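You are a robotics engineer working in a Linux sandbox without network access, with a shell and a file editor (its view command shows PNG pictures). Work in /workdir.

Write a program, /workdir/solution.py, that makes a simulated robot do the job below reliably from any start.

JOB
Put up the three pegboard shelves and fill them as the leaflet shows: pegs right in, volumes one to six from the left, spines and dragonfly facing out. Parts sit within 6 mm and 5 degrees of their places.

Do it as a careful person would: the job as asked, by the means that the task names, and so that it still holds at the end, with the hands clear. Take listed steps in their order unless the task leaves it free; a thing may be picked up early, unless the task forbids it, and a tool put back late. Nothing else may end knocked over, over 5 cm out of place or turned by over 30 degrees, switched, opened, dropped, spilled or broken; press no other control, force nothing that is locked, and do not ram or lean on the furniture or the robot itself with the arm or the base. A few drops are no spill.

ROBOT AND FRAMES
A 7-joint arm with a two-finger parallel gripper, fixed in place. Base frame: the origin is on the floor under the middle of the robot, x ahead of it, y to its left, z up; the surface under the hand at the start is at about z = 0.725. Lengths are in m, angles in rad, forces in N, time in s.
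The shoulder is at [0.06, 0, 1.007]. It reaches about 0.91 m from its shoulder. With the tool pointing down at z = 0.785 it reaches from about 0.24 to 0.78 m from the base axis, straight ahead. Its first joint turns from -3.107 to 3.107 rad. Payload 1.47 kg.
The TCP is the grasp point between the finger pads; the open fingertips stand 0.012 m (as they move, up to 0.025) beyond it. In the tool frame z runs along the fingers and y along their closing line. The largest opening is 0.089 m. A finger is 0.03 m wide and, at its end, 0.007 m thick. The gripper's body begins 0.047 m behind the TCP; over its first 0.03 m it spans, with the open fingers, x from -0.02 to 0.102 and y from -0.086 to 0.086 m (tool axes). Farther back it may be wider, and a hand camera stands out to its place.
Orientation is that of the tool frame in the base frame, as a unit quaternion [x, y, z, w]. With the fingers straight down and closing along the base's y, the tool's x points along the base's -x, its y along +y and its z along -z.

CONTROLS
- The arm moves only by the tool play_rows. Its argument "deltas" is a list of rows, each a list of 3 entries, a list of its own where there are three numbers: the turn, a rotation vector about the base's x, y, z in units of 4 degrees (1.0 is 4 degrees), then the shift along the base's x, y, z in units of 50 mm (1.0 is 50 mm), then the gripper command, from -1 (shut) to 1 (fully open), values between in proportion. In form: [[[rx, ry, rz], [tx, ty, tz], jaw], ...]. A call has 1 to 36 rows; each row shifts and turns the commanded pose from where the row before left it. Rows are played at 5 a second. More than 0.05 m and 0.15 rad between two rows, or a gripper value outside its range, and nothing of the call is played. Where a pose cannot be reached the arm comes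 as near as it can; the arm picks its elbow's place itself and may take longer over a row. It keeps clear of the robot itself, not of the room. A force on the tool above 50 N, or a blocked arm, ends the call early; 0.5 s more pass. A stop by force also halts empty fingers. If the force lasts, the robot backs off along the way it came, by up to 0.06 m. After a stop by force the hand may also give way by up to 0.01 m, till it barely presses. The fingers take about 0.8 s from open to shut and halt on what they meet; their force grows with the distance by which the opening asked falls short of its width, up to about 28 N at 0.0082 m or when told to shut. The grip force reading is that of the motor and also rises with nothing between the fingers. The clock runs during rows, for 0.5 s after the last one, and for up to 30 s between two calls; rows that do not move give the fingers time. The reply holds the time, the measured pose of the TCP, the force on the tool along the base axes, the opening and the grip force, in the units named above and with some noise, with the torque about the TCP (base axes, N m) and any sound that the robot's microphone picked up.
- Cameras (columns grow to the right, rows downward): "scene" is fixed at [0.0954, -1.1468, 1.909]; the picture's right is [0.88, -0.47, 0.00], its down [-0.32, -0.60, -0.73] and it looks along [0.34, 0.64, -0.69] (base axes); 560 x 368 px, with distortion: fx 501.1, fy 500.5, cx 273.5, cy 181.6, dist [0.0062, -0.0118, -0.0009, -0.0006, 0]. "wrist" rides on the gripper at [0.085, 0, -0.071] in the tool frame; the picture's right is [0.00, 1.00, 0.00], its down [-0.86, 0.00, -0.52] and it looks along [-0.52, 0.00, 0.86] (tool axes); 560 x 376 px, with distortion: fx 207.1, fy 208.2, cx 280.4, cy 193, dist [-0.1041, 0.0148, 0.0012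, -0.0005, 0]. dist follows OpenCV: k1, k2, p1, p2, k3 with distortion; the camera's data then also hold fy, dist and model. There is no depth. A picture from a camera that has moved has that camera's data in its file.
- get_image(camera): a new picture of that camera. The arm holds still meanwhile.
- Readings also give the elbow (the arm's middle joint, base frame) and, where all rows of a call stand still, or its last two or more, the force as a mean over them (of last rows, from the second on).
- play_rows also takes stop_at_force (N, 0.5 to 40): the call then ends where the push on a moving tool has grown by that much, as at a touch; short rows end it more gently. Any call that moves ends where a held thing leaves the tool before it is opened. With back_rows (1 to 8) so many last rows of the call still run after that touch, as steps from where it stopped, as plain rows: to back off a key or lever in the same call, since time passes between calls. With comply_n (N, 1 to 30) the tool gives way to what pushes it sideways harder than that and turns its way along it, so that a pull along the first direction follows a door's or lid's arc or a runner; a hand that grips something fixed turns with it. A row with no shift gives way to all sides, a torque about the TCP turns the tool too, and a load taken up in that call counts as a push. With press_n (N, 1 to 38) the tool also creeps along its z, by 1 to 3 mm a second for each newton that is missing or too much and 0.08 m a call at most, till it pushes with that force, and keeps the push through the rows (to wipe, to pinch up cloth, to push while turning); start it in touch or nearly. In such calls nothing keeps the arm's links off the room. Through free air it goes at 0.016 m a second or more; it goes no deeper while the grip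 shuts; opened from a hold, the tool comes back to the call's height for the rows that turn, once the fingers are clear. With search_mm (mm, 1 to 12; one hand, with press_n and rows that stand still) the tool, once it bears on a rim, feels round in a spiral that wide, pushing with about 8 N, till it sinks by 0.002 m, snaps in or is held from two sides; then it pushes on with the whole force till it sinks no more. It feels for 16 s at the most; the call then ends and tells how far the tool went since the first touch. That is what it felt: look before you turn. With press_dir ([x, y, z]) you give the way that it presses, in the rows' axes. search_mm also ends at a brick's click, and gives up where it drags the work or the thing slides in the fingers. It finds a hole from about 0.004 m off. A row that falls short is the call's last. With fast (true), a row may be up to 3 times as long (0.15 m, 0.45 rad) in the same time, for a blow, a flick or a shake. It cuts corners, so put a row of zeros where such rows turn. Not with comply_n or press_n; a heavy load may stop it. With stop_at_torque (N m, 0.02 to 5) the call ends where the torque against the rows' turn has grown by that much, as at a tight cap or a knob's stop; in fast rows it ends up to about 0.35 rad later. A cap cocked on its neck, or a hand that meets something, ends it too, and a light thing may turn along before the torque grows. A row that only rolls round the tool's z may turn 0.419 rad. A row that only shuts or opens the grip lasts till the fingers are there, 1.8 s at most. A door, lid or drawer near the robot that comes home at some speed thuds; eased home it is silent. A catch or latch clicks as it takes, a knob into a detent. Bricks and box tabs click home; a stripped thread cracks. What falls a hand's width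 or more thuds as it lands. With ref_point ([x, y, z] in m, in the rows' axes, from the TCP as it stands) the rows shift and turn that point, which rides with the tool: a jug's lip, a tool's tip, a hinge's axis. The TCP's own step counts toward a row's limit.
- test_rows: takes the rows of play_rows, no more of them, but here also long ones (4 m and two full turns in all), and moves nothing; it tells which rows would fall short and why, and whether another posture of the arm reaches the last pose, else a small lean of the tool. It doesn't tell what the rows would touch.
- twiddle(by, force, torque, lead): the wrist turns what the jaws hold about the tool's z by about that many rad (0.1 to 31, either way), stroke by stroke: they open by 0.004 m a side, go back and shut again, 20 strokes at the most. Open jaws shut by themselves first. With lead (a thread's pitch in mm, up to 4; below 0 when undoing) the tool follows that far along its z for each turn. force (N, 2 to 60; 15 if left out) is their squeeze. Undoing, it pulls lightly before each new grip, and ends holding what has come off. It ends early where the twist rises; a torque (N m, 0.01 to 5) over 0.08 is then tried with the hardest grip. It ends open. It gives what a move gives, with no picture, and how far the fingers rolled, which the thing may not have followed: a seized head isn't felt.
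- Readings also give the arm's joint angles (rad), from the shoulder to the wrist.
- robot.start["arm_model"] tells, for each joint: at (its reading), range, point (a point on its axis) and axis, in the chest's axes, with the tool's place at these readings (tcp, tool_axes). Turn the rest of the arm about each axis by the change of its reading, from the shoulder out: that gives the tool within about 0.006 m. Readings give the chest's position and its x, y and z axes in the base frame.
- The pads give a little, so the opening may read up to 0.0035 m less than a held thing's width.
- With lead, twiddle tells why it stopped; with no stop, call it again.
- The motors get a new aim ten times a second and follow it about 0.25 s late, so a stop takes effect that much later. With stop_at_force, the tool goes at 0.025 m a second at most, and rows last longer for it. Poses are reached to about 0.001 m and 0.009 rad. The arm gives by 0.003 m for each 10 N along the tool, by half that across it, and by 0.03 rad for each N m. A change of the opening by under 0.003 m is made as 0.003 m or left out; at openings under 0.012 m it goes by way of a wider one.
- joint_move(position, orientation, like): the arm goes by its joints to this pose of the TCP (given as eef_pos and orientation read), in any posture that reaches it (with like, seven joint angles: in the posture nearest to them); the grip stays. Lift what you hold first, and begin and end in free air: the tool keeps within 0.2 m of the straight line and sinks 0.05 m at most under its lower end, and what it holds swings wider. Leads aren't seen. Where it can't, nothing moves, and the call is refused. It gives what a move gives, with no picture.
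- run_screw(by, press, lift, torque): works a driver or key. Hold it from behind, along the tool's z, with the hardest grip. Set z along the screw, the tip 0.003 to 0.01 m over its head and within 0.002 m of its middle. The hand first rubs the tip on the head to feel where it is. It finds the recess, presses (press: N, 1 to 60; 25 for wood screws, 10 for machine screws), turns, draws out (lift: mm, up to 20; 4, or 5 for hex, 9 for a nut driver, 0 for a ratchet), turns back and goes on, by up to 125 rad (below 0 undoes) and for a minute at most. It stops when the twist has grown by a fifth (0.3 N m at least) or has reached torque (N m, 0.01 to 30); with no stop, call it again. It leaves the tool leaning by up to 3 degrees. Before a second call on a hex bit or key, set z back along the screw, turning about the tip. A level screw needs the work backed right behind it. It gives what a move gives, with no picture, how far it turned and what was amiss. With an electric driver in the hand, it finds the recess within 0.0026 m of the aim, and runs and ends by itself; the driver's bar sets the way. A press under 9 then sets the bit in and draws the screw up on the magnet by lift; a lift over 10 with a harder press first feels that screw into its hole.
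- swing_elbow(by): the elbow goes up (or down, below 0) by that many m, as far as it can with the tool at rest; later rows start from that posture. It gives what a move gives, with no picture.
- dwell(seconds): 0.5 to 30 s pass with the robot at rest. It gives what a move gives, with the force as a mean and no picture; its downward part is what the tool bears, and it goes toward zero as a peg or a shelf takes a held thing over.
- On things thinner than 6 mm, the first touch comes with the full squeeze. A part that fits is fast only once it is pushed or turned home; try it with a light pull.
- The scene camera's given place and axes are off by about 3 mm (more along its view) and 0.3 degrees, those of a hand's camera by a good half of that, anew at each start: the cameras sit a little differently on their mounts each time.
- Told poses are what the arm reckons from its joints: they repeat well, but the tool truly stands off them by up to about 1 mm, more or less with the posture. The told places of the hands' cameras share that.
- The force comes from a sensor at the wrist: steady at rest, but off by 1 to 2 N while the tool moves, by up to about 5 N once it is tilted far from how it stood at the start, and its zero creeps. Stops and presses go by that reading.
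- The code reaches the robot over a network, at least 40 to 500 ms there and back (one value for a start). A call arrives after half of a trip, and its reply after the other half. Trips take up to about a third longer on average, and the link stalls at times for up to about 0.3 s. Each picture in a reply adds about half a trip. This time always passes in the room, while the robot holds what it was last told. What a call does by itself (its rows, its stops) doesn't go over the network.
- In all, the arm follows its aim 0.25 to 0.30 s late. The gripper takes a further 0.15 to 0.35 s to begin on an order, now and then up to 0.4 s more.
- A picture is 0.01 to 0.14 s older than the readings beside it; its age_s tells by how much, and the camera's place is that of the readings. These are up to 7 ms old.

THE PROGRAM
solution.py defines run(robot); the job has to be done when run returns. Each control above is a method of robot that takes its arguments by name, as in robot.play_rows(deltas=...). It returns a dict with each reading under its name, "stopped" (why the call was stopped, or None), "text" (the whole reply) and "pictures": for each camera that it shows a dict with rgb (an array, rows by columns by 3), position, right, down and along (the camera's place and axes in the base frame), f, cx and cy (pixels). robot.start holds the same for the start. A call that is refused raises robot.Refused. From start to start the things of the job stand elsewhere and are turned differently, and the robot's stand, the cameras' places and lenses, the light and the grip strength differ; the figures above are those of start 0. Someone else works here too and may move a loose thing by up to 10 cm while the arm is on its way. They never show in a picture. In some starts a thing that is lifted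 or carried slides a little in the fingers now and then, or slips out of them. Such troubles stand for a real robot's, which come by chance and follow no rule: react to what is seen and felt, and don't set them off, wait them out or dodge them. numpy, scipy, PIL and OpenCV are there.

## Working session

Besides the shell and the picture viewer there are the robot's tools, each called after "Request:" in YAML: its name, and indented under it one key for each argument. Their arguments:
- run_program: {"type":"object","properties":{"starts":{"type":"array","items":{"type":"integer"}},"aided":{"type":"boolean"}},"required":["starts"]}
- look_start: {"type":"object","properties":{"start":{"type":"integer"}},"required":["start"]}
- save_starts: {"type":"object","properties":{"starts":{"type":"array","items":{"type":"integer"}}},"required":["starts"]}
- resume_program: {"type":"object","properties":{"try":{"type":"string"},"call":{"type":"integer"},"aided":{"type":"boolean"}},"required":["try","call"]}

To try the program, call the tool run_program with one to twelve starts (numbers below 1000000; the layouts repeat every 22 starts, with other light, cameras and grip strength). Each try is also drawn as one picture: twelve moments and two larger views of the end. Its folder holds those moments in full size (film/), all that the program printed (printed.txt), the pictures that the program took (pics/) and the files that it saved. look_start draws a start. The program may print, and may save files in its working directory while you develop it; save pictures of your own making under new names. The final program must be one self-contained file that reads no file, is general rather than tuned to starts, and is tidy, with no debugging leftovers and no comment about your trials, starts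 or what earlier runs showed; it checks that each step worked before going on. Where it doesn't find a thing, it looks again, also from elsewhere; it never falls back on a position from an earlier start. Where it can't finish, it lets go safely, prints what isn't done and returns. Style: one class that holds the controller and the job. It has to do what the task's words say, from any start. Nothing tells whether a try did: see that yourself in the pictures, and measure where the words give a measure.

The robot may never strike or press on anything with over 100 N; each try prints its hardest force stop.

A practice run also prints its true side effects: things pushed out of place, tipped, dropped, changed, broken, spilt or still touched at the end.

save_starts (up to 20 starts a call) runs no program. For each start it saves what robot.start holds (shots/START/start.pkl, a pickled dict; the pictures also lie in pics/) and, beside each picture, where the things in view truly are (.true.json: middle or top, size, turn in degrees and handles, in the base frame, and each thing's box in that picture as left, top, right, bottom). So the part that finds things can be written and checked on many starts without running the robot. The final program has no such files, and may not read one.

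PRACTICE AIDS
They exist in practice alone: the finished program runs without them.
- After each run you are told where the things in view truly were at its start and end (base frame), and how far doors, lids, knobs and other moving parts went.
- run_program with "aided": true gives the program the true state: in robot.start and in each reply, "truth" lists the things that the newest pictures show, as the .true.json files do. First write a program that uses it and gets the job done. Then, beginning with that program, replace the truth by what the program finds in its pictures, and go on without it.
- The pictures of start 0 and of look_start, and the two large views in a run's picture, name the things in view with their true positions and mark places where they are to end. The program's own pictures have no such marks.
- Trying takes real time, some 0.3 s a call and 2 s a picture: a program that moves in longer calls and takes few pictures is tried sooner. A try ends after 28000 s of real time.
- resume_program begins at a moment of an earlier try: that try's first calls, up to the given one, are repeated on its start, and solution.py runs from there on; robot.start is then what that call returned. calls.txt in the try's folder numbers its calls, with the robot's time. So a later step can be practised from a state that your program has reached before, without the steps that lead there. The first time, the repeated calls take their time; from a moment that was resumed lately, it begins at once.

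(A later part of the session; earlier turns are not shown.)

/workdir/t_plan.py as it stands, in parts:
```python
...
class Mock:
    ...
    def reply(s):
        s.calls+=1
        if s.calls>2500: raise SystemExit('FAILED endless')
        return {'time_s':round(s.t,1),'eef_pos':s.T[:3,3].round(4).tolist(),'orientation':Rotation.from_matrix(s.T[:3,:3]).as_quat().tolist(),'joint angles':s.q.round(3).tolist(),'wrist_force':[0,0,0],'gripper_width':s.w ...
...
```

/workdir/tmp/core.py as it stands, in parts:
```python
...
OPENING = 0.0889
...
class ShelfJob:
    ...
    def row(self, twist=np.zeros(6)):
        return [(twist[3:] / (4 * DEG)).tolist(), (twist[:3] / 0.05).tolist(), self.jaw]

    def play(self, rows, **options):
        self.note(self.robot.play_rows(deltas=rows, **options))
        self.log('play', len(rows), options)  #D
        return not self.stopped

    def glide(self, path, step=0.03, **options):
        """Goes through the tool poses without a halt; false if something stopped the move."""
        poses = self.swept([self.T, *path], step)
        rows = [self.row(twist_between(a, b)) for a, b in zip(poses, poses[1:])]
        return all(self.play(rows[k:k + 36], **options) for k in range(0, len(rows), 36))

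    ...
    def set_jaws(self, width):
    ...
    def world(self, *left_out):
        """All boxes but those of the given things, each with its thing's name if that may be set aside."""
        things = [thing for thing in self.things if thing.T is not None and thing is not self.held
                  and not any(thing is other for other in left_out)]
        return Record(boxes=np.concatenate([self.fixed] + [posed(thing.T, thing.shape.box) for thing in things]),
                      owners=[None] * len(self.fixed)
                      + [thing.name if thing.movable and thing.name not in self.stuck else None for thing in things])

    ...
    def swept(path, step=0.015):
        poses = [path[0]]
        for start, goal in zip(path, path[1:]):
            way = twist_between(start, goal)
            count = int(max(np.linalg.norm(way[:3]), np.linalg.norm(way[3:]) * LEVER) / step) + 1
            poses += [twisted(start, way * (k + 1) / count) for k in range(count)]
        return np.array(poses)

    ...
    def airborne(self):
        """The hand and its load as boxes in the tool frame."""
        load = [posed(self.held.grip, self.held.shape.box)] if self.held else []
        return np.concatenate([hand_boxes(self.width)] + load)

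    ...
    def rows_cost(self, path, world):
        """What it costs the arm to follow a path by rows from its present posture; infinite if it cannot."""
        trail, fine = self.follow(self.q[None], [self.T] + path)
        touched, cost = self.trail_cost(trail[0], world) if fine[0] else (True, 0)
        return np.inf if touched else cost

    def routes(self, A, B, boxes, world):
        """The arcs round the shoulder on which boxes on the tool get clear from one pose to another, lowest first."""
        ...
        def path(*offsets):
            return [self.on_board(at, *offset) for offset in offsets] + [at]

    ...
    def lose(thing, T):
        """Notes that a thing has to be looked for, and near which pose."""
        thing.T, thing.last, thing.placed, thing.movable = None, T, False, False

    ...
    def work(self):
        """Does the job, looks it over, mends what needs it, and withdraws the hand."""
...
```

```bash
cd /workdir && ls && wc -l src/*.py
```

```text
build.py
dev.py
ev.sh
fuse0.py
kin.py
leaf_stack.py
leaf_stack2.py
lg.sh
lib_explore.py
m2.py
meas1.py
meas2.py
meas3.py
mk_carries.py
mk_grips.py
mk_layouts.py
mk_seeks.py
mont.py
old
pics
plan_all.sh
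plan_leaf.py
plan_look.py
plot.py
resume.py
runs
shots
solution.py
src
start0
t_arm.py
t_be.py
t_be2.py
t_cal.py
t_cal2.py
t_clip.py
t_cov.py
t_cover.py
t_cover2.py
t_dbg.py
t_dbg2.py
t_dbg3.py
t_det.py
t_edge.py
t_faces.py
t_faces2.py
t_fall.py
t_fall.sh
t_furn.py
t_grip.py
t_hook.py
t_leg.py
t_noway.py
t_pick.py
t_pick2.py
t_pick3.py
t_plan.py
t_push.py
t_seek.py
t_seek.sh
t_seek2.py
t_seekv.py
t_shove.py
t_stat.py
t_state.py
t_track.py
t_track.sh
t_v2.py
t_why.py
tmp
viz.py
x_drop.py
x_flat.py
x_mu.py
x_tq.py
   509 src/a_head.py
   359 src/b_init.py
   201 src/c_vision.py
   132 src/d_search.py
   219 src/d_seek.py
   104 src/e_survey.py
   339 src/f_plan.py
   274 src/f_slide.py
   143 src/g_check.py
   255 src/h_handle.py
   195 src/j_job.py
    39 src/y_dev.py
     5 src/z_tail.py
  2774 total
```

```bash
cd /workdir && cat build.py && cat plan_all.sh && cat x_drop.py && cat x_flat.py
```

```text
import dev,sys,re
s=dev.source()
if len(sys.argv)>1 and sys.argv[1]=='final':
    s=''.join(l for l in s.splitlines(True) if not l.rstrip().endswith('#D'))
    s=re.sub(r'\n{4,}','\n\n\n',s)
elif len(sys.argv)>1: s+=open(sys.argv[1]).read()
compile(s,'solution.py','exec'); open('/workdir/solution.py','w').write(s); print(len(s.splitlines()),'lines')
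#!/bin/bash
export OMP_NUM_THREADS=1 OPENBLAS_NUM_THREADS=1
printf "%s\n" "$@" | xargs -P2 -I{} sh -c 'timeout 280 python t_plan.py {} > tmp/plan{}.txt 2>&1'
for n in "$@"; do awk '/== layout/{printf "%s: ",$3} /plan .*set\(\).*aside/{printf "%s%s ",substr($4,1,2),substr($5,1,3)} / plan /{t=$2} /^OK|^FAILED|!!|Error|TROUBLE/{printf "| cpu %s %s",t,$0} END{print ""}' tmp/plan$n.txt | sed 's/(se//g' | cut -c1-260; done


class Dropper(ShelfJob):
    def put_down(self, thing, place, targets):
        if place.spare or (thing.kind in HOLDERS and not self.drop_all):
            return super().put_down(thing, place, targets)
        rng = np.random.default_rng(int(self.reply['time_s'] * 10))
        route = next(self.routes(self.T, place.path[0], self.airborne(), self.world()), [self.T])
        poses = list(self.swept([self.T] + route + place.path[:2], 0.03))
        poses = poses[:max(1, len(poses) - int(rng.random() ** 1.5 * len(poses)))]
        if self.rows_cost(poses, self.world()) < 9:
            self.glide(poses)
        self.set_jaws(self.width + 0.006)
        self.play([self.row()] * 6)
        self.held = None
        self.lose(thing, self.T @ thing.grip)
        self.set_jaws(OPENING)
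        raise RuntimeError('dropped ' + thing.name)

    def look(self):
        view = super().look()
        self.shots = getattr(self, 'shots', [])[-5:] + [(self.reply['time_s'], self.truth)]
        return view


def run(robot):
    np.set_printoptions(suppress=True, linewidth=200)
    job = Dropper(robot)
    job.drop_all = robot.start['eef_pos'][2] * 1e4 % 3 < 1
    import builtins
    real = builtins.print
    builtins.print = lambda *a, **k: real(*a, **k) if k else None
    job.work()


SCENES = {'volume 1': (-265, 60, 1, 25, 0), 'volume 2': (-300, -40, -1, 25, -50), 'volume 3': (-330, 0, 1, 25, 80),
          'volume 4': (-250, -60, 1, 25, 30), 'right bookend': (-265, 20, 1, 50, 20)}


class Dropper(ShelfJob):
    def put_down(self, thing, place, targets):
        scene = None if place.spare else self.scenes.pop(thing.name, None)
        if scene is None:
            return super().put_down(thing, place, targets)
        x, y, side, angle, yaw = scene
        T = (self.board @ shift(x * MM, y * MM, thing.shape.half[2] + 0.035) @ turn(EZ * yaw * DEG)
             @ turn((EX * side if thing.kind != 'frame' else EY) * angle * DEG))
        at = T @ inverse(thing.grip)
        far = self.on_board(at, -0.05, 0, 0.12)
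        self.go_to_start([far, at])
        self.creep(at)
        self.set_jaws(OPENING)
        self.held = None
        self.lose(thing, self.T @ thing.grip)
        self.move(far)
        raise RuntimeError('dropped ' + thing.name)


def run(robot):
    np.set_printoptions(suppress=True, linewidth=200)
    job = Dropper(robot)
    job.scenes = SCENES if abs(robot.start['eef_pos'][0] - 0.391) + abs(robot.start['eef_pos'][2] - 1.1621) < 0.001 else {}
    job.work()
```

```bash
cd /workdir && cp -r src old/src_v2g && timeout 560 ./plan_all.sh 0 3 17 20 2>&1 | cut -c1-260
```

```text
0: leboo vo1 vo2 pl vo3 vo5 vo5 fr pl riboo va | cpu 58 OK 1116 608
3: vo3 pl leboo vo5 loboa vo1 vo6 | cpu 66 OK 1016 548
17: vo3 leboo vo1 vo4 vo5 va loboa vo5 vo1 | cpu 35 536 36 TROUBLE the arm found no way therevo2 riboo | cpu 57 OK 1083 601
layout',n): | cpu  KeyError: 20
```

```bash
cd /workdir && cat src/j_job.py src/h_handle.py
```

```text
    # --------------------------------------------------------------------- job

    def named(self, name):
        return next(thing for thing in self.things if thing.name == name)

    def clear_way(self, options, waiting=(), keep_free=()):
        """Sets aside whatever stands in the options' paths; gives the names of what could not be moved."""
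        keep_free = (*keep_free, self.room_for(*options))
        return {name for name in sorted(set().union(*(option.blockers for option in options)))
                if not self.set_aside(self.named(name), waiting=waiting, keep_free=keep_free)}

    def transfer(self, thing, planner, waiting=(), keep_free=(), plan=None):
        """Clears the way for a plan and carries it out; false if the planner has none that can be cleared."""
        stuck = set(waiting)
        for _ in range(8):
            self.stuck = stuck
            plan, self.stuck = plan or planner(), set()
            self.log('plan', thing.name, plan and (plan.blockers, round(float(plan.cost), 1), plan.place.T[:2, 3].round(3).tolist(), 'aside' * plan.place.spare, (twist_between(np.eye(4), plan.pick.lean)[3:] / DEG).round().tolist(), plan.pick.style, plan.place.T[2, :3].round().tolist(), round(float(plan.pick.opening - plan.pick.hold.width), 3), (plan.pick.hold.T[:3, 3] * 1000).round().tolist(), plan.pick.path[2][:3, 2].round(2).tolist()))  #D
            if plan is None:
                break
            if not plan.blockers:
                self.checkpoint(thing.name)  #D
                self.pick_up(thing, plan)
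                self.put_down(thing, plan.place, plan.targets)
                return True
            stuck |= self.clear_way([plan], (*waiting, thing.name), keep_free)
            plan = None
        return False

    def set_aside(self, thing, for_regrip=False, waiting=(), keep_free=()):
        """Stands a thing on a free spot, and first whatever is in the way of that."""
        for _ in range(8):
            if self.transfer(thing, lambda: self.plan_aside(thing, for_regrip, keep_free), waiting, keep_free):
                return True
            if thing.T[2, 2] > 0.99 and not thing.unsure or not (
                    self.transfer(thing, lambda: self.plan_relay(thing, keep_free), waiting, keep_free)
                    or self.work_loose(thing, waiting, keep_free)):
                break
        return False

    def work_loose(self, thing, waiting, keep_free):
        """Tips up, shoves or drags a fallen thing that cannot be pinched; false if none of these can be done."""
        stuck = set(waiting)
        for _ in range(6):
            self.stuck = stuck
            plan, self.stuck = self.plan_tip(thing) or self.plan_shift(thing) or self.plan_drag(thing), set()
            self.log('loose', thing.name, plan and plan.act.__name__, plan and (plan.blockers, round(plan.cost, 1)))  #D
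            if plan is None:
                break
            if not plan.blockers:
                self.checkpoint('loose ' + thing.name)  #D
                self.planned, thing.unsure = plan.q, True
                thing.vain.append(plan.path[2])
                plan.act(thing, plan)
                return True
            stuck |= self.clear_way([plan], (*waiting, thing.name), (*keep_free, plan.room))
        return False

    def bring(self, thing):
        """Takes a thing toward its place: straight there, or to a free spot where it can be taken better."""
        plan = self.plan_final(thing)
        if plan and thing.movable and len(plan.pick.blockers - plan.place.blockers) > 1:
            regrip = self.plan_aside(thing, True)
            if regrip and not regrip.blockers:
                return self.transfer(thing, None, plan=regrip)
        return (plan and self.transfer(thing, lambda: self.plan_final(thing), plan=plan)) or self.set_aside(thing, True)

    def nudge(self, thing):
        """Pushes a thing that stands near its place toward it; false if that is not the way to correct it."""
        miss = self.misplacement(thing)
        x, y, z = miss[:3]
        if (thing.kind in ('frame', 'vase', 'plant') or not -0.05 < x < 0.005 or abs(z) > 0.005
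                or abs(y) > (0.035 if thing.kind in STANDOFFS else 0.005) or np.linalg.norm(miss[3:]) > 12 * DEG):
            return False
        if (thing.kind in STANDOFFS and abs(y) > (0.003 if x > -0.004 else 0.0045)
                and self.push(thing, self.on_board(thing.goal, x=x), -np.sign(y) * EY)):
            return True
        return (x < -0.002 or thing.kind == 'peg') and self.push(thing, self.on_board(thing.goal, y=y), EX)

    def advance(self, thing):
        """Does the next thing that brings a part nearer to its place, and looks at the outcome."""
        near = self.fault(thing) < 1
        if not (self.nudge(thing) or self.bring(thing) or near):
            self.doubt, thing.setbacks = thing.T[:3, 3], thing.setbacks + 5
            raise RuntimeError(f'there is no way to take the {thing.name} to its place')
        thing.tries += near
        if thing.kind != 'peg' and self.shelved(thing, thing.T):
            self.inspect(thing)

    def supposing(self, things, planner):
        """What a planner makes of the room with the things already in their places."""
        bare = self.fixed
        self.fixed = np.concatenate([bare] + [posed(thing.goal, thing.shape.box) for thing in things])
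        plan, self.fixed = planner(), bare
        return plan

    def clear_shelf_room(self):
        """Moves away what stands where the shelves will be, or so near that it could not be reached later."""
        parts = [thing for thing in self.things if thing.kind in HOLDERS]
        room = np.concatenate([posed(part.goal, part.shape.box) for part in parts if part.kind != 'peg'])
        room[:, 3, 2] = 0.3
        for thing in self.things:
            gap = box_gaps(posed(thing.T, thing.shape.box), room, 0.15).min() if thing.movable else 1
            if gap < 0.04 or gap < 0.15 and not self.supposing(parts, lambda: self.plan_aside(thing)):
                self.set_aside(thing)

    def free_long_board(self):
        """Stands the long board aside if the pegs would shut it off."""
        board, pegs = self.named('long board'), [thing for thing in self.things if thing.kind == 'peg']
        plan = self.supposing(pegs, lambda: self.plan_final(board))
        self.log('free long board', plan and (plan.blockers, plan.cost))  #D
        if plan is None or plan.cost - 10 * len(plan.blockers) > 8:
            plans = [self.plan_final(peg) for peg in pegs if not peg.placed and peg.T is not None]
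            self.set_aside(board, for_regrip=True, keep_free=[self.room_for(plan) for plan in plans if plan])

    def park(self, thing):
        """Puts the held thing on a free spot near by, in whatever stance it can; a peg goes back where it was."""
        T = self.T @ thing.grip
        home = [Record(T=thing.last, cost=0.0, spare=True)] * (thing.kind == 'peg')
        hanging = self.free_spots(thing, attitude(-T[2, :3]), ANY_YAW, count=4)
        for spots in (home, *(spots for _, spots in self.spare_targets(thing)), hanging):
            spots.sort(key=lambda spot: spot.cost + 5 * np.linalg.norm((spot.T - T)[:2, 3]))
            place = self.choose_place(thing, spots)
            if place:
                return self.put_down(thing, place, spots)
        raise RuntimeError(f'there is no free spot for the {thing.name}')

    def review(self):
        """Looks at each shelf once more; whatever is no longer in its place has to be done again."""
        self.set_jaws(OPENING)
        for shelf in self.shelves():
            load = [thing for thing in self.things if thing.kind not in HOLDERS and thing.placed
                    and np.allclose(self.floor_under(thing.T[:3, 3]), shelf.T @ shift(z=0.008))]
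            views = self.views_of(shelf.T[:3, 3] + 0.06 * EZ, 0.25, ((-25, 25), (25, 25)), heading(self.board))
            for thing in load if views else ():
                fit = self.refit(thing, views)
                if fit.count > 100 and fit.score < 0.25:
                    self.lose(thing, thing.T)
                elif np.linalg.norm((fit.T - thing.T)[:3, 3]) > 0.002 or self.fault(thing) > 0.8:
                    self.inspect(thing)

    def step(self):
        """Does the most urgent piece of work; false if there is none left."""
        open_things = [thing for thing in self.things if not thing.placed and thing.setbacks < SETBACKS]
        given_up = any(thing.kind in HOLDERS and not thing.placed and thing.setbacks >= SETBACKS for thing in self.things)
        lost = [thing for thing in open_things if thing.T is None]
        if self.held:
            self.parkings += 1
            (self.park if self.parkings < 5 else self.let_go)(self.held)
            return True
        doubt, self.doubt, self.parkings = self.doubt, None, 0
        if given_up or not open_things:
            return False
        thing = (lost + open_things)[0]
        thing.setbacks += 1
        if lost:
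            self.seek(thing)
        elif doubt is not None:
            self.look_over(self.haunts(doubt)[0][0])
        else:
            for later in itertools.takewhile(lambda other: other is not thing, self.things[::-1]):
                later.movable |= later.kind not in HOLDERS
            if thing.name == 'peg 1':
                self.clear_shelf_room()
            if thing.name == 'peg 5' and not self.shelved(thing, thing.T) and not self.named('long board').movable:
                self.free_long_board()
            self.advance(thing)
        return True

    def attempt(self, action):
        """Runs an action. After a setback it says what happened, gets the hand into free air and gives true."""
        try:
            return action()
        except (RuntimeError, self.robot.Refused) as trouble:
            print(trouble)
            self.log('TROUBLE', trouble)  #D
            if self.T[2, 3] < TABLE + 0.25:
                self.rise(0.04)
            return True

    def work(self):
        """Does the job, looks it over, mends what needs it, and withdraws the hand."""
        for _ in range(3):
            if self.board is None:
                self.attempt(self.survey)
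        for _ in range(3):
            while self.attempt(self.step):
                pass
            self.attempt(self.review)
            if all(thing.placed for thing in self.things):
                break
        self.attempt(lambda: self.go_to_start([shift(0.4, 0, 1.16) @ slant(30 * DEG)]))
        done = [thing.name for thing in self.things if thing.placed]
        undone = [name for name, *_ in LEAFLET if name not in done]
        print('Not done: ' + ', '.join(undone) if undone else 'All parts are in their places.')
    # ---------------------------------------------------------------- handling

    def depth(self, A, B):
        """How far pose B lies beyond pose A toward the pegboard."""
        return (B[:3, 3] - A[:3, 3]) @ self.board[:3, 0]

    def check_load(self):
        """Raises if what was held has left the fingers."""
        thing = self.held
        if thing and (self.width < self.held_width - 0.006 or 'left the tool' in (self.stopped or '')):
            self.play([self.row()] * 6)
            self.held_width = self.width
            if self.width < 0.006:
                self.held = None
                self.lose(thing, self.T @ thing.grip)
                raise RuntimeError(f'the {thing.name} slipped out of the fingers')

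    def carry(self, *path, **options):
        arrived, reason = self.move(*path, **options), self.stopped
        self.check_load()
        if not arrived:
            raise RuntimeError(f'a move was {reason}')

    def feel(self, goal, force, step):
        """Moves toward a pose until the tool meets something; tells whether it did."""
        touched = not self.move(goal, step=step, stop_at_force=force) or np.linalg.norm((goal - self.T)[:3, 3]) > 0.004
        if touched and not self.stopped: self.log('SHORT', self.reply['text'][:400].replace('\n', ' '))  #D
        self.check_load()
        return touched

    def creep(self, goal):
        """Goes slowly to a pose that is close to other things; backs off and raises if the tool meets one."""
        start = self.T
        if self.feel(goal, 13, 0.005):
            self.doubt = self.T[:3, 3]
            self.carry(start, step=0.02)
            raise RuntimeError('something stood in the way')

    def sight_pick(self, thing, pick):
        """Goes down to just before a pick, with a look at the thing from afar and from near."""
        views = []
        for _ in range(2):
            views.append(self.look())
            if not self.confirm(thing, views):
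                self.move(pick.path[0])
                self.lose(thing, thing.T)
                raise RuntimeError(f'the {thing.name} is not where it was')
            near = self.pick_ways(thing, pick)[1][1]
            if len(views) == 1:
                self.creep(near)
            self.arrive(near)
        if thing.kind.endswith('board') and abs(thing.T[2, 2]) < 0.5:
            fits = [self.refit(thing, views, 0.002, DEG, thing.T @ turn(EX * angle)) for angle in (0, np.pi)]
            if fits[1].score > fits[0].score + 0.02:
                thing.T = fits[1].T
                self.move(pick.path[0])
                raise RuntimeError(f'the grooves of the {thing.name} are on its other face')

    def scoop(self, thing, pick, entry, at):
        """Brings the lower finger up to a slab's rim and lifts that in an arc, if the pick asks for it."""
        under = entry @ shift(y=np.sign(entry[2, 1]) * (pick.opening - pick.width) / 2)
        chord = (at - under)[:3, 3]
        bulge = entry[:3, 2] * (chord @ chord) / (16 * thing.shape.half.max())
        return np.allclose(entry, at, atol=0.002) or self.glide([under, moved(under, chord / 2 - bulge), at], 0.005)

    def pick_up(self, thing, plan):
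        pick, self.planned = plan.pick, plan.q
        thing.vain.append(thing.T @ pick.entry)
        self.go_to_start(plan.path, thing)
        self.set_jaws(pick.opening)
        self.sight_pick(thing, pick)
        loaded, (far, near, entry) = self.pick_ways(thing, pick)
        at = loaded[2]
        if not self.feel(entry, 8, 0.005) and self.arrive(entry) and self.scoop(thing, pick, entry, at):
            self.set_jaws(0)
            self.play([self.row()] * 2)
        if self.jaw > -1 or abs(self.width - pick.hold.width + 0.001) > 0.005:
            self.set_jaws(pick.opening)
            self.move(near, far)
            self.doubt = at[:3, 3]
            raise RuntimeError(f'the fingers did not get hold of the {thing.name}')
        thing.grip, thing.last = inverse(pick.hold.T), self.squared(thing.T, pick)
        thing.grip[[0, 2], 3] = (inverse(self.T) @ at @ thing.grip)[[0, 2], 3]
        self.held, self.held_width, thing.pinched, thing.placed, thing.movable = thing, self.width, self.width, False, True
        thing.vain.clear()
        self.learn_grip()
        self.carry(loaded[1], step=0.012)
        self.carry(loaded[0])

    def lower(self, at):
        """Lowers the load until it stands, which is early if it has slid down unseen."""
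        above = moved(at, z=0.006)
        if self.feel(above, 7, 0.003):
            return self.T[2, 3] - at[2, 3] < 0.03
        self.arrive(above)
        return self.feel(moved(at, z=-0.012), 5, 0.001)

    def seat_peg(self, at):
        """Feeds the held peg into its hole, feeling round the hole's place where it meets the rim."""
        for y, z in PECKS:
            self.arrive(self.on_board(at, -0.042, y, z - 0.001))
            self.feel(self.on_board(self.T, x=0.016), 6, 0.002)
            self.log('peck', y, z, 36 + 1000 * self.depth(at, self.T))  #D
            if self.depth(at, self.T) > -0.029:
                self.feel(self.on_board(self.T, x=self.depth(self.T, at) + 0.002), 14, 0.003)
                self.log('peg depth', 36 + 1000 * self.depth(at, self.T))  #D
                return self.caught_sideways()
            self.move(self.on_board(self.T, x=-0.006))
        return False

    def caught_sideways(self):
        """Whether the held peg is in a hole, and has not just swung in the fingers."""
        middle = self.on_board(self.T, x=-0.004)
        self.carry(middle)
        caught = self.feel(self.on_board(middle, y=0.009), 5, 0.001)
        self.log('sideways', caught, (twist_between(middle, self.T)[:3] * 1000).round(1))  #D
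        self.carry(middle)
        return caught

    def lay_board(self, at):
        """Lays the held board on its pegs and slides it back to the pegboard."""
        laid = self.lower(self.on_board(at, x=-0.005))
        if laid:
            self.feel(self.on_board(self.T, x=0.011), 7, 0.001)
        return laid

    def choose_place(self, thing, targets):
        """The first of the targets to which rows can take the thing as it now sits in the fingers, or None."""
        hold, world = Record(T=inverse(thing.grip), width=self.width), self.world()
        for target in self.suiting(hold, targets)[:40]:
            place = Record(**vars(target), hold=hold)
            self.check_place(thing, place, world)
            if not place.blockers and any(self.rows_cost(route + place.path, world) < 7 for route in itertools.islice(
                    self.routes(self.T, place.path[0], self.airborne(), world), 3)):
                return place
        return None

    def approach(self, thing, place, targets):
        """Takes the held thing to just before a place, or before another of the targets if it slides on the way."""
        for stage in range(3 - place.spare):
            self.follow_grip()
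            slid = np.linalg.norm(twist_between(inverse(place.hold.T), thing.grip) * (1, 1, 1, 0.06, 0.06, 0.06)) > 0.005
            if slid:
                if stage == 2:
                    self.carry(place.path[0])
                place = self.choose_place(thing, targets)
            if place is None or not place.spare and abs(self.width - thing.pinched) > 0.006:
                raise RuntimeError(f'the {thing.name} cannot be put there as it is held')
            loaded, empty = self.ways(thing, place.T, place.T @ inverse(thing.grip))
            if stage == 0 or slid:
                self.go_to_start(loaded + empty[1::-1])
            if not place.spare and (stage == 1 or stage == 2 and slid):
                self.creep(loaded[1])
        return place, loaded, empty

    def put_down(self, thing, place, targets):
        """Takes the held thing to one of the targets and lets it go there."""
        place, (far, near, at), empty = self.approach(thing, place, targets)
        seat = {'peg': self.seat_peg, 'short board': self.lay_board, 'long board': self.lay_board}
        if place.spare:
            if not (self.feel(near, 13, 0.005) or self.lower(at) or self.stopped):
                self.feel(moved(at, z=-0.04), 5, 0.002)
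        elif not seat.get(thing.kind, self.lower)(at):
            self.carry(near, far, step=0.02)
            raise RuntimeError(f'the {thing.name} did not come to rest as it should')
        miss = twist_between(place.T, self.T @ thing.grip)
        self.log('released off', (miss * ([1000] * 3 + [57.3] * 3)).round(1))  #D
        thing.T, thing.movable, self.held = twisted(place.T, miss * (1, 1, 0, 0, 0, 1)), place.spare, None
        self.set_jaws(self.release_width(thing, max(place.hold.width, self.width)))
        self.carry(moved(empty[1], z=max(miss[2], 0)), empty[0], step=0.02)
        if place.spare and (thing.unsure or abs(miss[2]) > 0.005 or not self.confirm(thing, [self.look()])):
            self.remeasure(thing)
            thing.unsure = thing.T[2, 2] < 0.99

    def let_go(self, thing):
        """Lowers the load where it is until it rests on something, and opens the fingers."""
        self.feel(moved(self.T, z=TABLE - self.T[2, 3]), 8, 0.005)
        self.held = None
        self.lose(thing, self.T @ thing.grip)
        self.set_jaws(self.width + 0.02)
        self.move(self.T @ shift(z=-0.06), step=0.01)

    def drag(self, thing, plan):
        """Presses the fingertips on a thing and takes it along."""
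        _, near, start, end = plan.path[:4]
        self.set_jaws(plan.opening)
        self.go_to_start(plan.path, thing)
        self.creep(near)
        self.arrive(near)
        if self.feel(moved(start, z=-0.014), 5, 0.002):
            self.glide(self.wiggled(self.T, moved(end, (self.T - start)[:3, 3])), 0.008, press_n=5, press_dir=[0, 0, -1])
            thing.T = twisted(plan.T, twist_between(end, self.T) * (1, 1, 0, 0, 0, 0))
        self.carry(moved(self.T, z=0.012), step=0.008)
        self.carry(moved(self.T @ shift(z=-0.13), z=0.008))
        self.remeasure(thing)

    def shove(self, thing, plan):
        """Sets the fingertips down behind a lying slab and pushes it along."""
        _, near, behind, *steps, away = plan.path
        self.set_jaws(SPREAD)
        self.go_to_start(plan.path, thing)
        self.creep(near)
        self.creep(behind)
        self.glide(steps, 0.005, stop_at_force=12)
        short = (self.T - steps[-1])[:3, 3] * (1, 1, 0)
        thing.T = moved(plan.T, short)
        self.carry(moved(away, short), step=0.015)
        self.remeasure(thing)

    def tip_up(self, thing, plan):
        """Pushes a lying slab against a kerb and lifts its free end round that, until it stands."""
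        arc = plan.arc
        self.set_jaws(0)
        self.go_to_start(plan.path, thing)
        self.creep(plan.path[1])
        self.creep(plan.path[2])
        self.arrive(plan.path[2])
        if self.feel(moved(arc[0].T, arc[0].way * 0.008), 6, 0.002):
            offset = arc[0].way * ((self.T - arc[0].T)[:3, 3] @ arc[0].way)
            for before, after in zip(arc, arc[1:]):
                deeper = ((self.T - before.T)[:3, 3] - offset) @ before.way
                self.glide([moved(after.T, offset + after.way * deeper)], 0.007, press_n=8,
                           press_dir=unit(before.way + after.way).tolist())
                self.log('tip', round(deeper * 1000, 1), (offset * 1000).round(1), self.force)  #D
            thing.T = moved(plan.T, offset)
        self.carry(moved(self.T, z=0.01), step=0.001)
        self.carry(raised(moved(self.T, z=0.03), plan.path[0][2, 3]))
        self.remeasure(thing)

    def push(self, thing, T, way):
        """Pushes a thing along one of the pegboard's axes to a pose; false if the fingertips cannot get at it."""
        push = self.plan_push(thing, T, way)
        if push.blockers and None not in push.blockers:
            self.clear_way([push])
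            push = self.plan_push(thing, T, way)
        if push.blockers:
            return False
        far, near, at = push.path
        along = self.board[:3, :3] @ way
        self.set_jaws(0)
        self.go_to_start(push.path)
        self.creep(near)
        self.arrive(near)
        beyond = 0.012 if thing.kind == 'peg' else 0.0015 * (abs((T - thing.T)[:3, 3] @ along) < 0.006)
        touched = self.feel(moved(at, along * beyond), 12, 0.002 if thing.kind == 'peg' else 0.003)
        short = (at - self.T)[:3, 3] @ along
        self.log('pushed', thing.name, (twist_between(at, self.T) * ([1000] * 3 + [57.3] * 3)).round(1))  #D
        thing.T = moved(thing.T, along * ((T - thing.T)[:3, 3] @ along - max(short, 0)))
        self.carry(moved(self.T, -along * 0.015), far)
        if thing.kind == 'peg':
            thing.placed = touched and short < 0.004
            if not touched:
                self.lose(thing, thing.T)
                raise RuntimeError(f'the {thing.name} is not in its hole')
        return True
```

```bash
cd /workdir && cat > x_drop.py <<'EOF'


ODDS = {'volume': 0.5, 'bookend': 0.5, 'frame': 0.4, 'vase': 0.25, 'plant': 0.25, 'board': 0.15, 'peg': 0.04}


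class Dropper(ShelfJob):
    def put_down(self, thing, place, targets):
        rng = np.random.default_rng(int(self.reply['time_s'] * 10))
        odds = next(v for k, v in ODDS.items() if k in thing.name)
        if thing.name in self.dropped or rng.random() > odds * (0.4 if place.spare else 1):
            return super().put_down(thing, place, targets)
        self.dropped.add(thing.name)
        route = next(self.routes(self.T, place.path[0], self.airborne(), self.world()), [self.T])
        poses = list(self.swept([self.T] + route + place.path[:2 - place.spare], 0.03))
        poses = poses[:max(1, len(poses) - int(rng.random() * len(poses)))]
        if self.rows_cost(poses, self.world()) < 9:
            self.glide(poses)
        self.set_jaws(self.width + 0.006)
        self.play([self.row()] * 6)
        self.held = None
        self.lose(thing, self.T @ thing.grip)
        self.set_jaws(OPENING)
        raise RuntimeError('dropped ' + thing.name)


def run(robot):
    np.set_printoptions(suppress=True, linewidth=200)
    job = Dropper(robot)
    job.dropped = set()
    job.work()
EOF
cat src/y_dev.py src/z_tail.py; cat ev.sh; python build.py x_drop.py
```

```text
    def log(self, *words):  #D
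        with open('log.txt', 'a') as file:  #D
            r = self.reply  #D
            if words[0] in ('play', 'swing'):  #D
                print('   ', r['time_s'], *words, r['eef_pos'], r['joint angles'], 'F', r['wrist_force'], 'w', r['gripper_width'], r['gripper_force'], r['stopped'] or '', file=file)  #D
            else:  #D
                print(r['time_s'], *words, file=file)  #D
#D
    def checkpoint(self, label):  #D
        import pickle  #D
        state = {k: v for k, v in self.__dict__.items() if k not in ('robot', 'masks', 'reply', 'last_view', 'truth')}  #D
        with open('states.pkl', 'ab') as file:  #D
            pickle.dump((self.reply['time_s'], label, state), file)  #D
        self.log('CHECKPOINT', label)  #D
#D
    def truly(self, T, thing):  #D
        word = {'book': 'volume', 'short board': 'short', 'long board': 'long', 'plant': 'succul'}.get(thing.kind, thing.kind)  #D
        things = [t for t in getattr(self, 'truth', None) or [] if word in t['name']]  #D
        if not things:  #D
            return ''  #D
        t = min(things, key=lambda t: np.linalg.norm(np.array(t['centre']) - T[:3, 3]))  #D
        return 'truth %s %s yaw %s tilt %s' % (t['name'][:5], ((np.array(t['centre']) - T[:3, 3]) * 1000).round(1), round((t['yaw'] - heading(T) / DEG + 45) % 90 - 45), t.get('tilt'))  #D
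#D
    def audit(self):  #D
        import pickle  #D
        with open('truths.pkl', 'ab') as file:  #D
            pickle.dump((self.reply['time_s'], self.width, self.truth), file)  #D
        known = [(t, self.T @ t.grip if t is self.held else t.T) for t in self.things if t.T is not None]  #D
        seen = self.__dict__.setdefault('audited', set())  #D
        for t in self.truth or []:  #D
            word = {'book': 'volume', 'short board': 'short', 'long board': 'long', 'plant': 'succul'}  #D
            same = [(k, T) for k, T in known if word.get(k.kind, k.kind) in t['name']] or known  #D
            if same:  #D
                k, T = min(same, key=lambda e: np.linalg.norm(np.array(t['centre']) - e[1][:3, 3]))  #D
                off = ((np.array(t['centre']) - T[:3, 3]) * 1000).round()  #D
                key = (t['name'], tuple(np.round(t['centre'], 2)))  #D
                if np.linalg.norm(off) > (3.5 if k is self.held else 6) and key not in seen:  #D
                    seen.add(key)  #D
                    self.log('AUDIT', t['name'], t['centre'], t['yaw'], t.get('tilt'), 'nearest', k.name, off, 'HELD' * (k is self.held))  #D


def run(robot):
    np.set_printoptions(suppress=True, linewidth=200)  #D
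    ShelfJob(robot).work()
#!/bin/bash
# ev.sh RUN t0 t1 [exclude-regex]: events without moves and refits
awk -v a=$2 -v b=$3 '$1+0>=a && $1+0<=b' runs/$1/log.txt | grep -v -E "^    |refit|CHECKPOINT|found|cover|${4:-zzz}" | sed -E 's/-?0\. /0 /g; s/\. / /g; s/\.\]/]/g; s/, / /g; s/  +/ /g; s/\[ /[/g; s/ \]/]/g; s/set\(\)/-/; s/False//; s/truth//; s/pocket volume//' | cut -c1-${5:-140}
2816 lines
```

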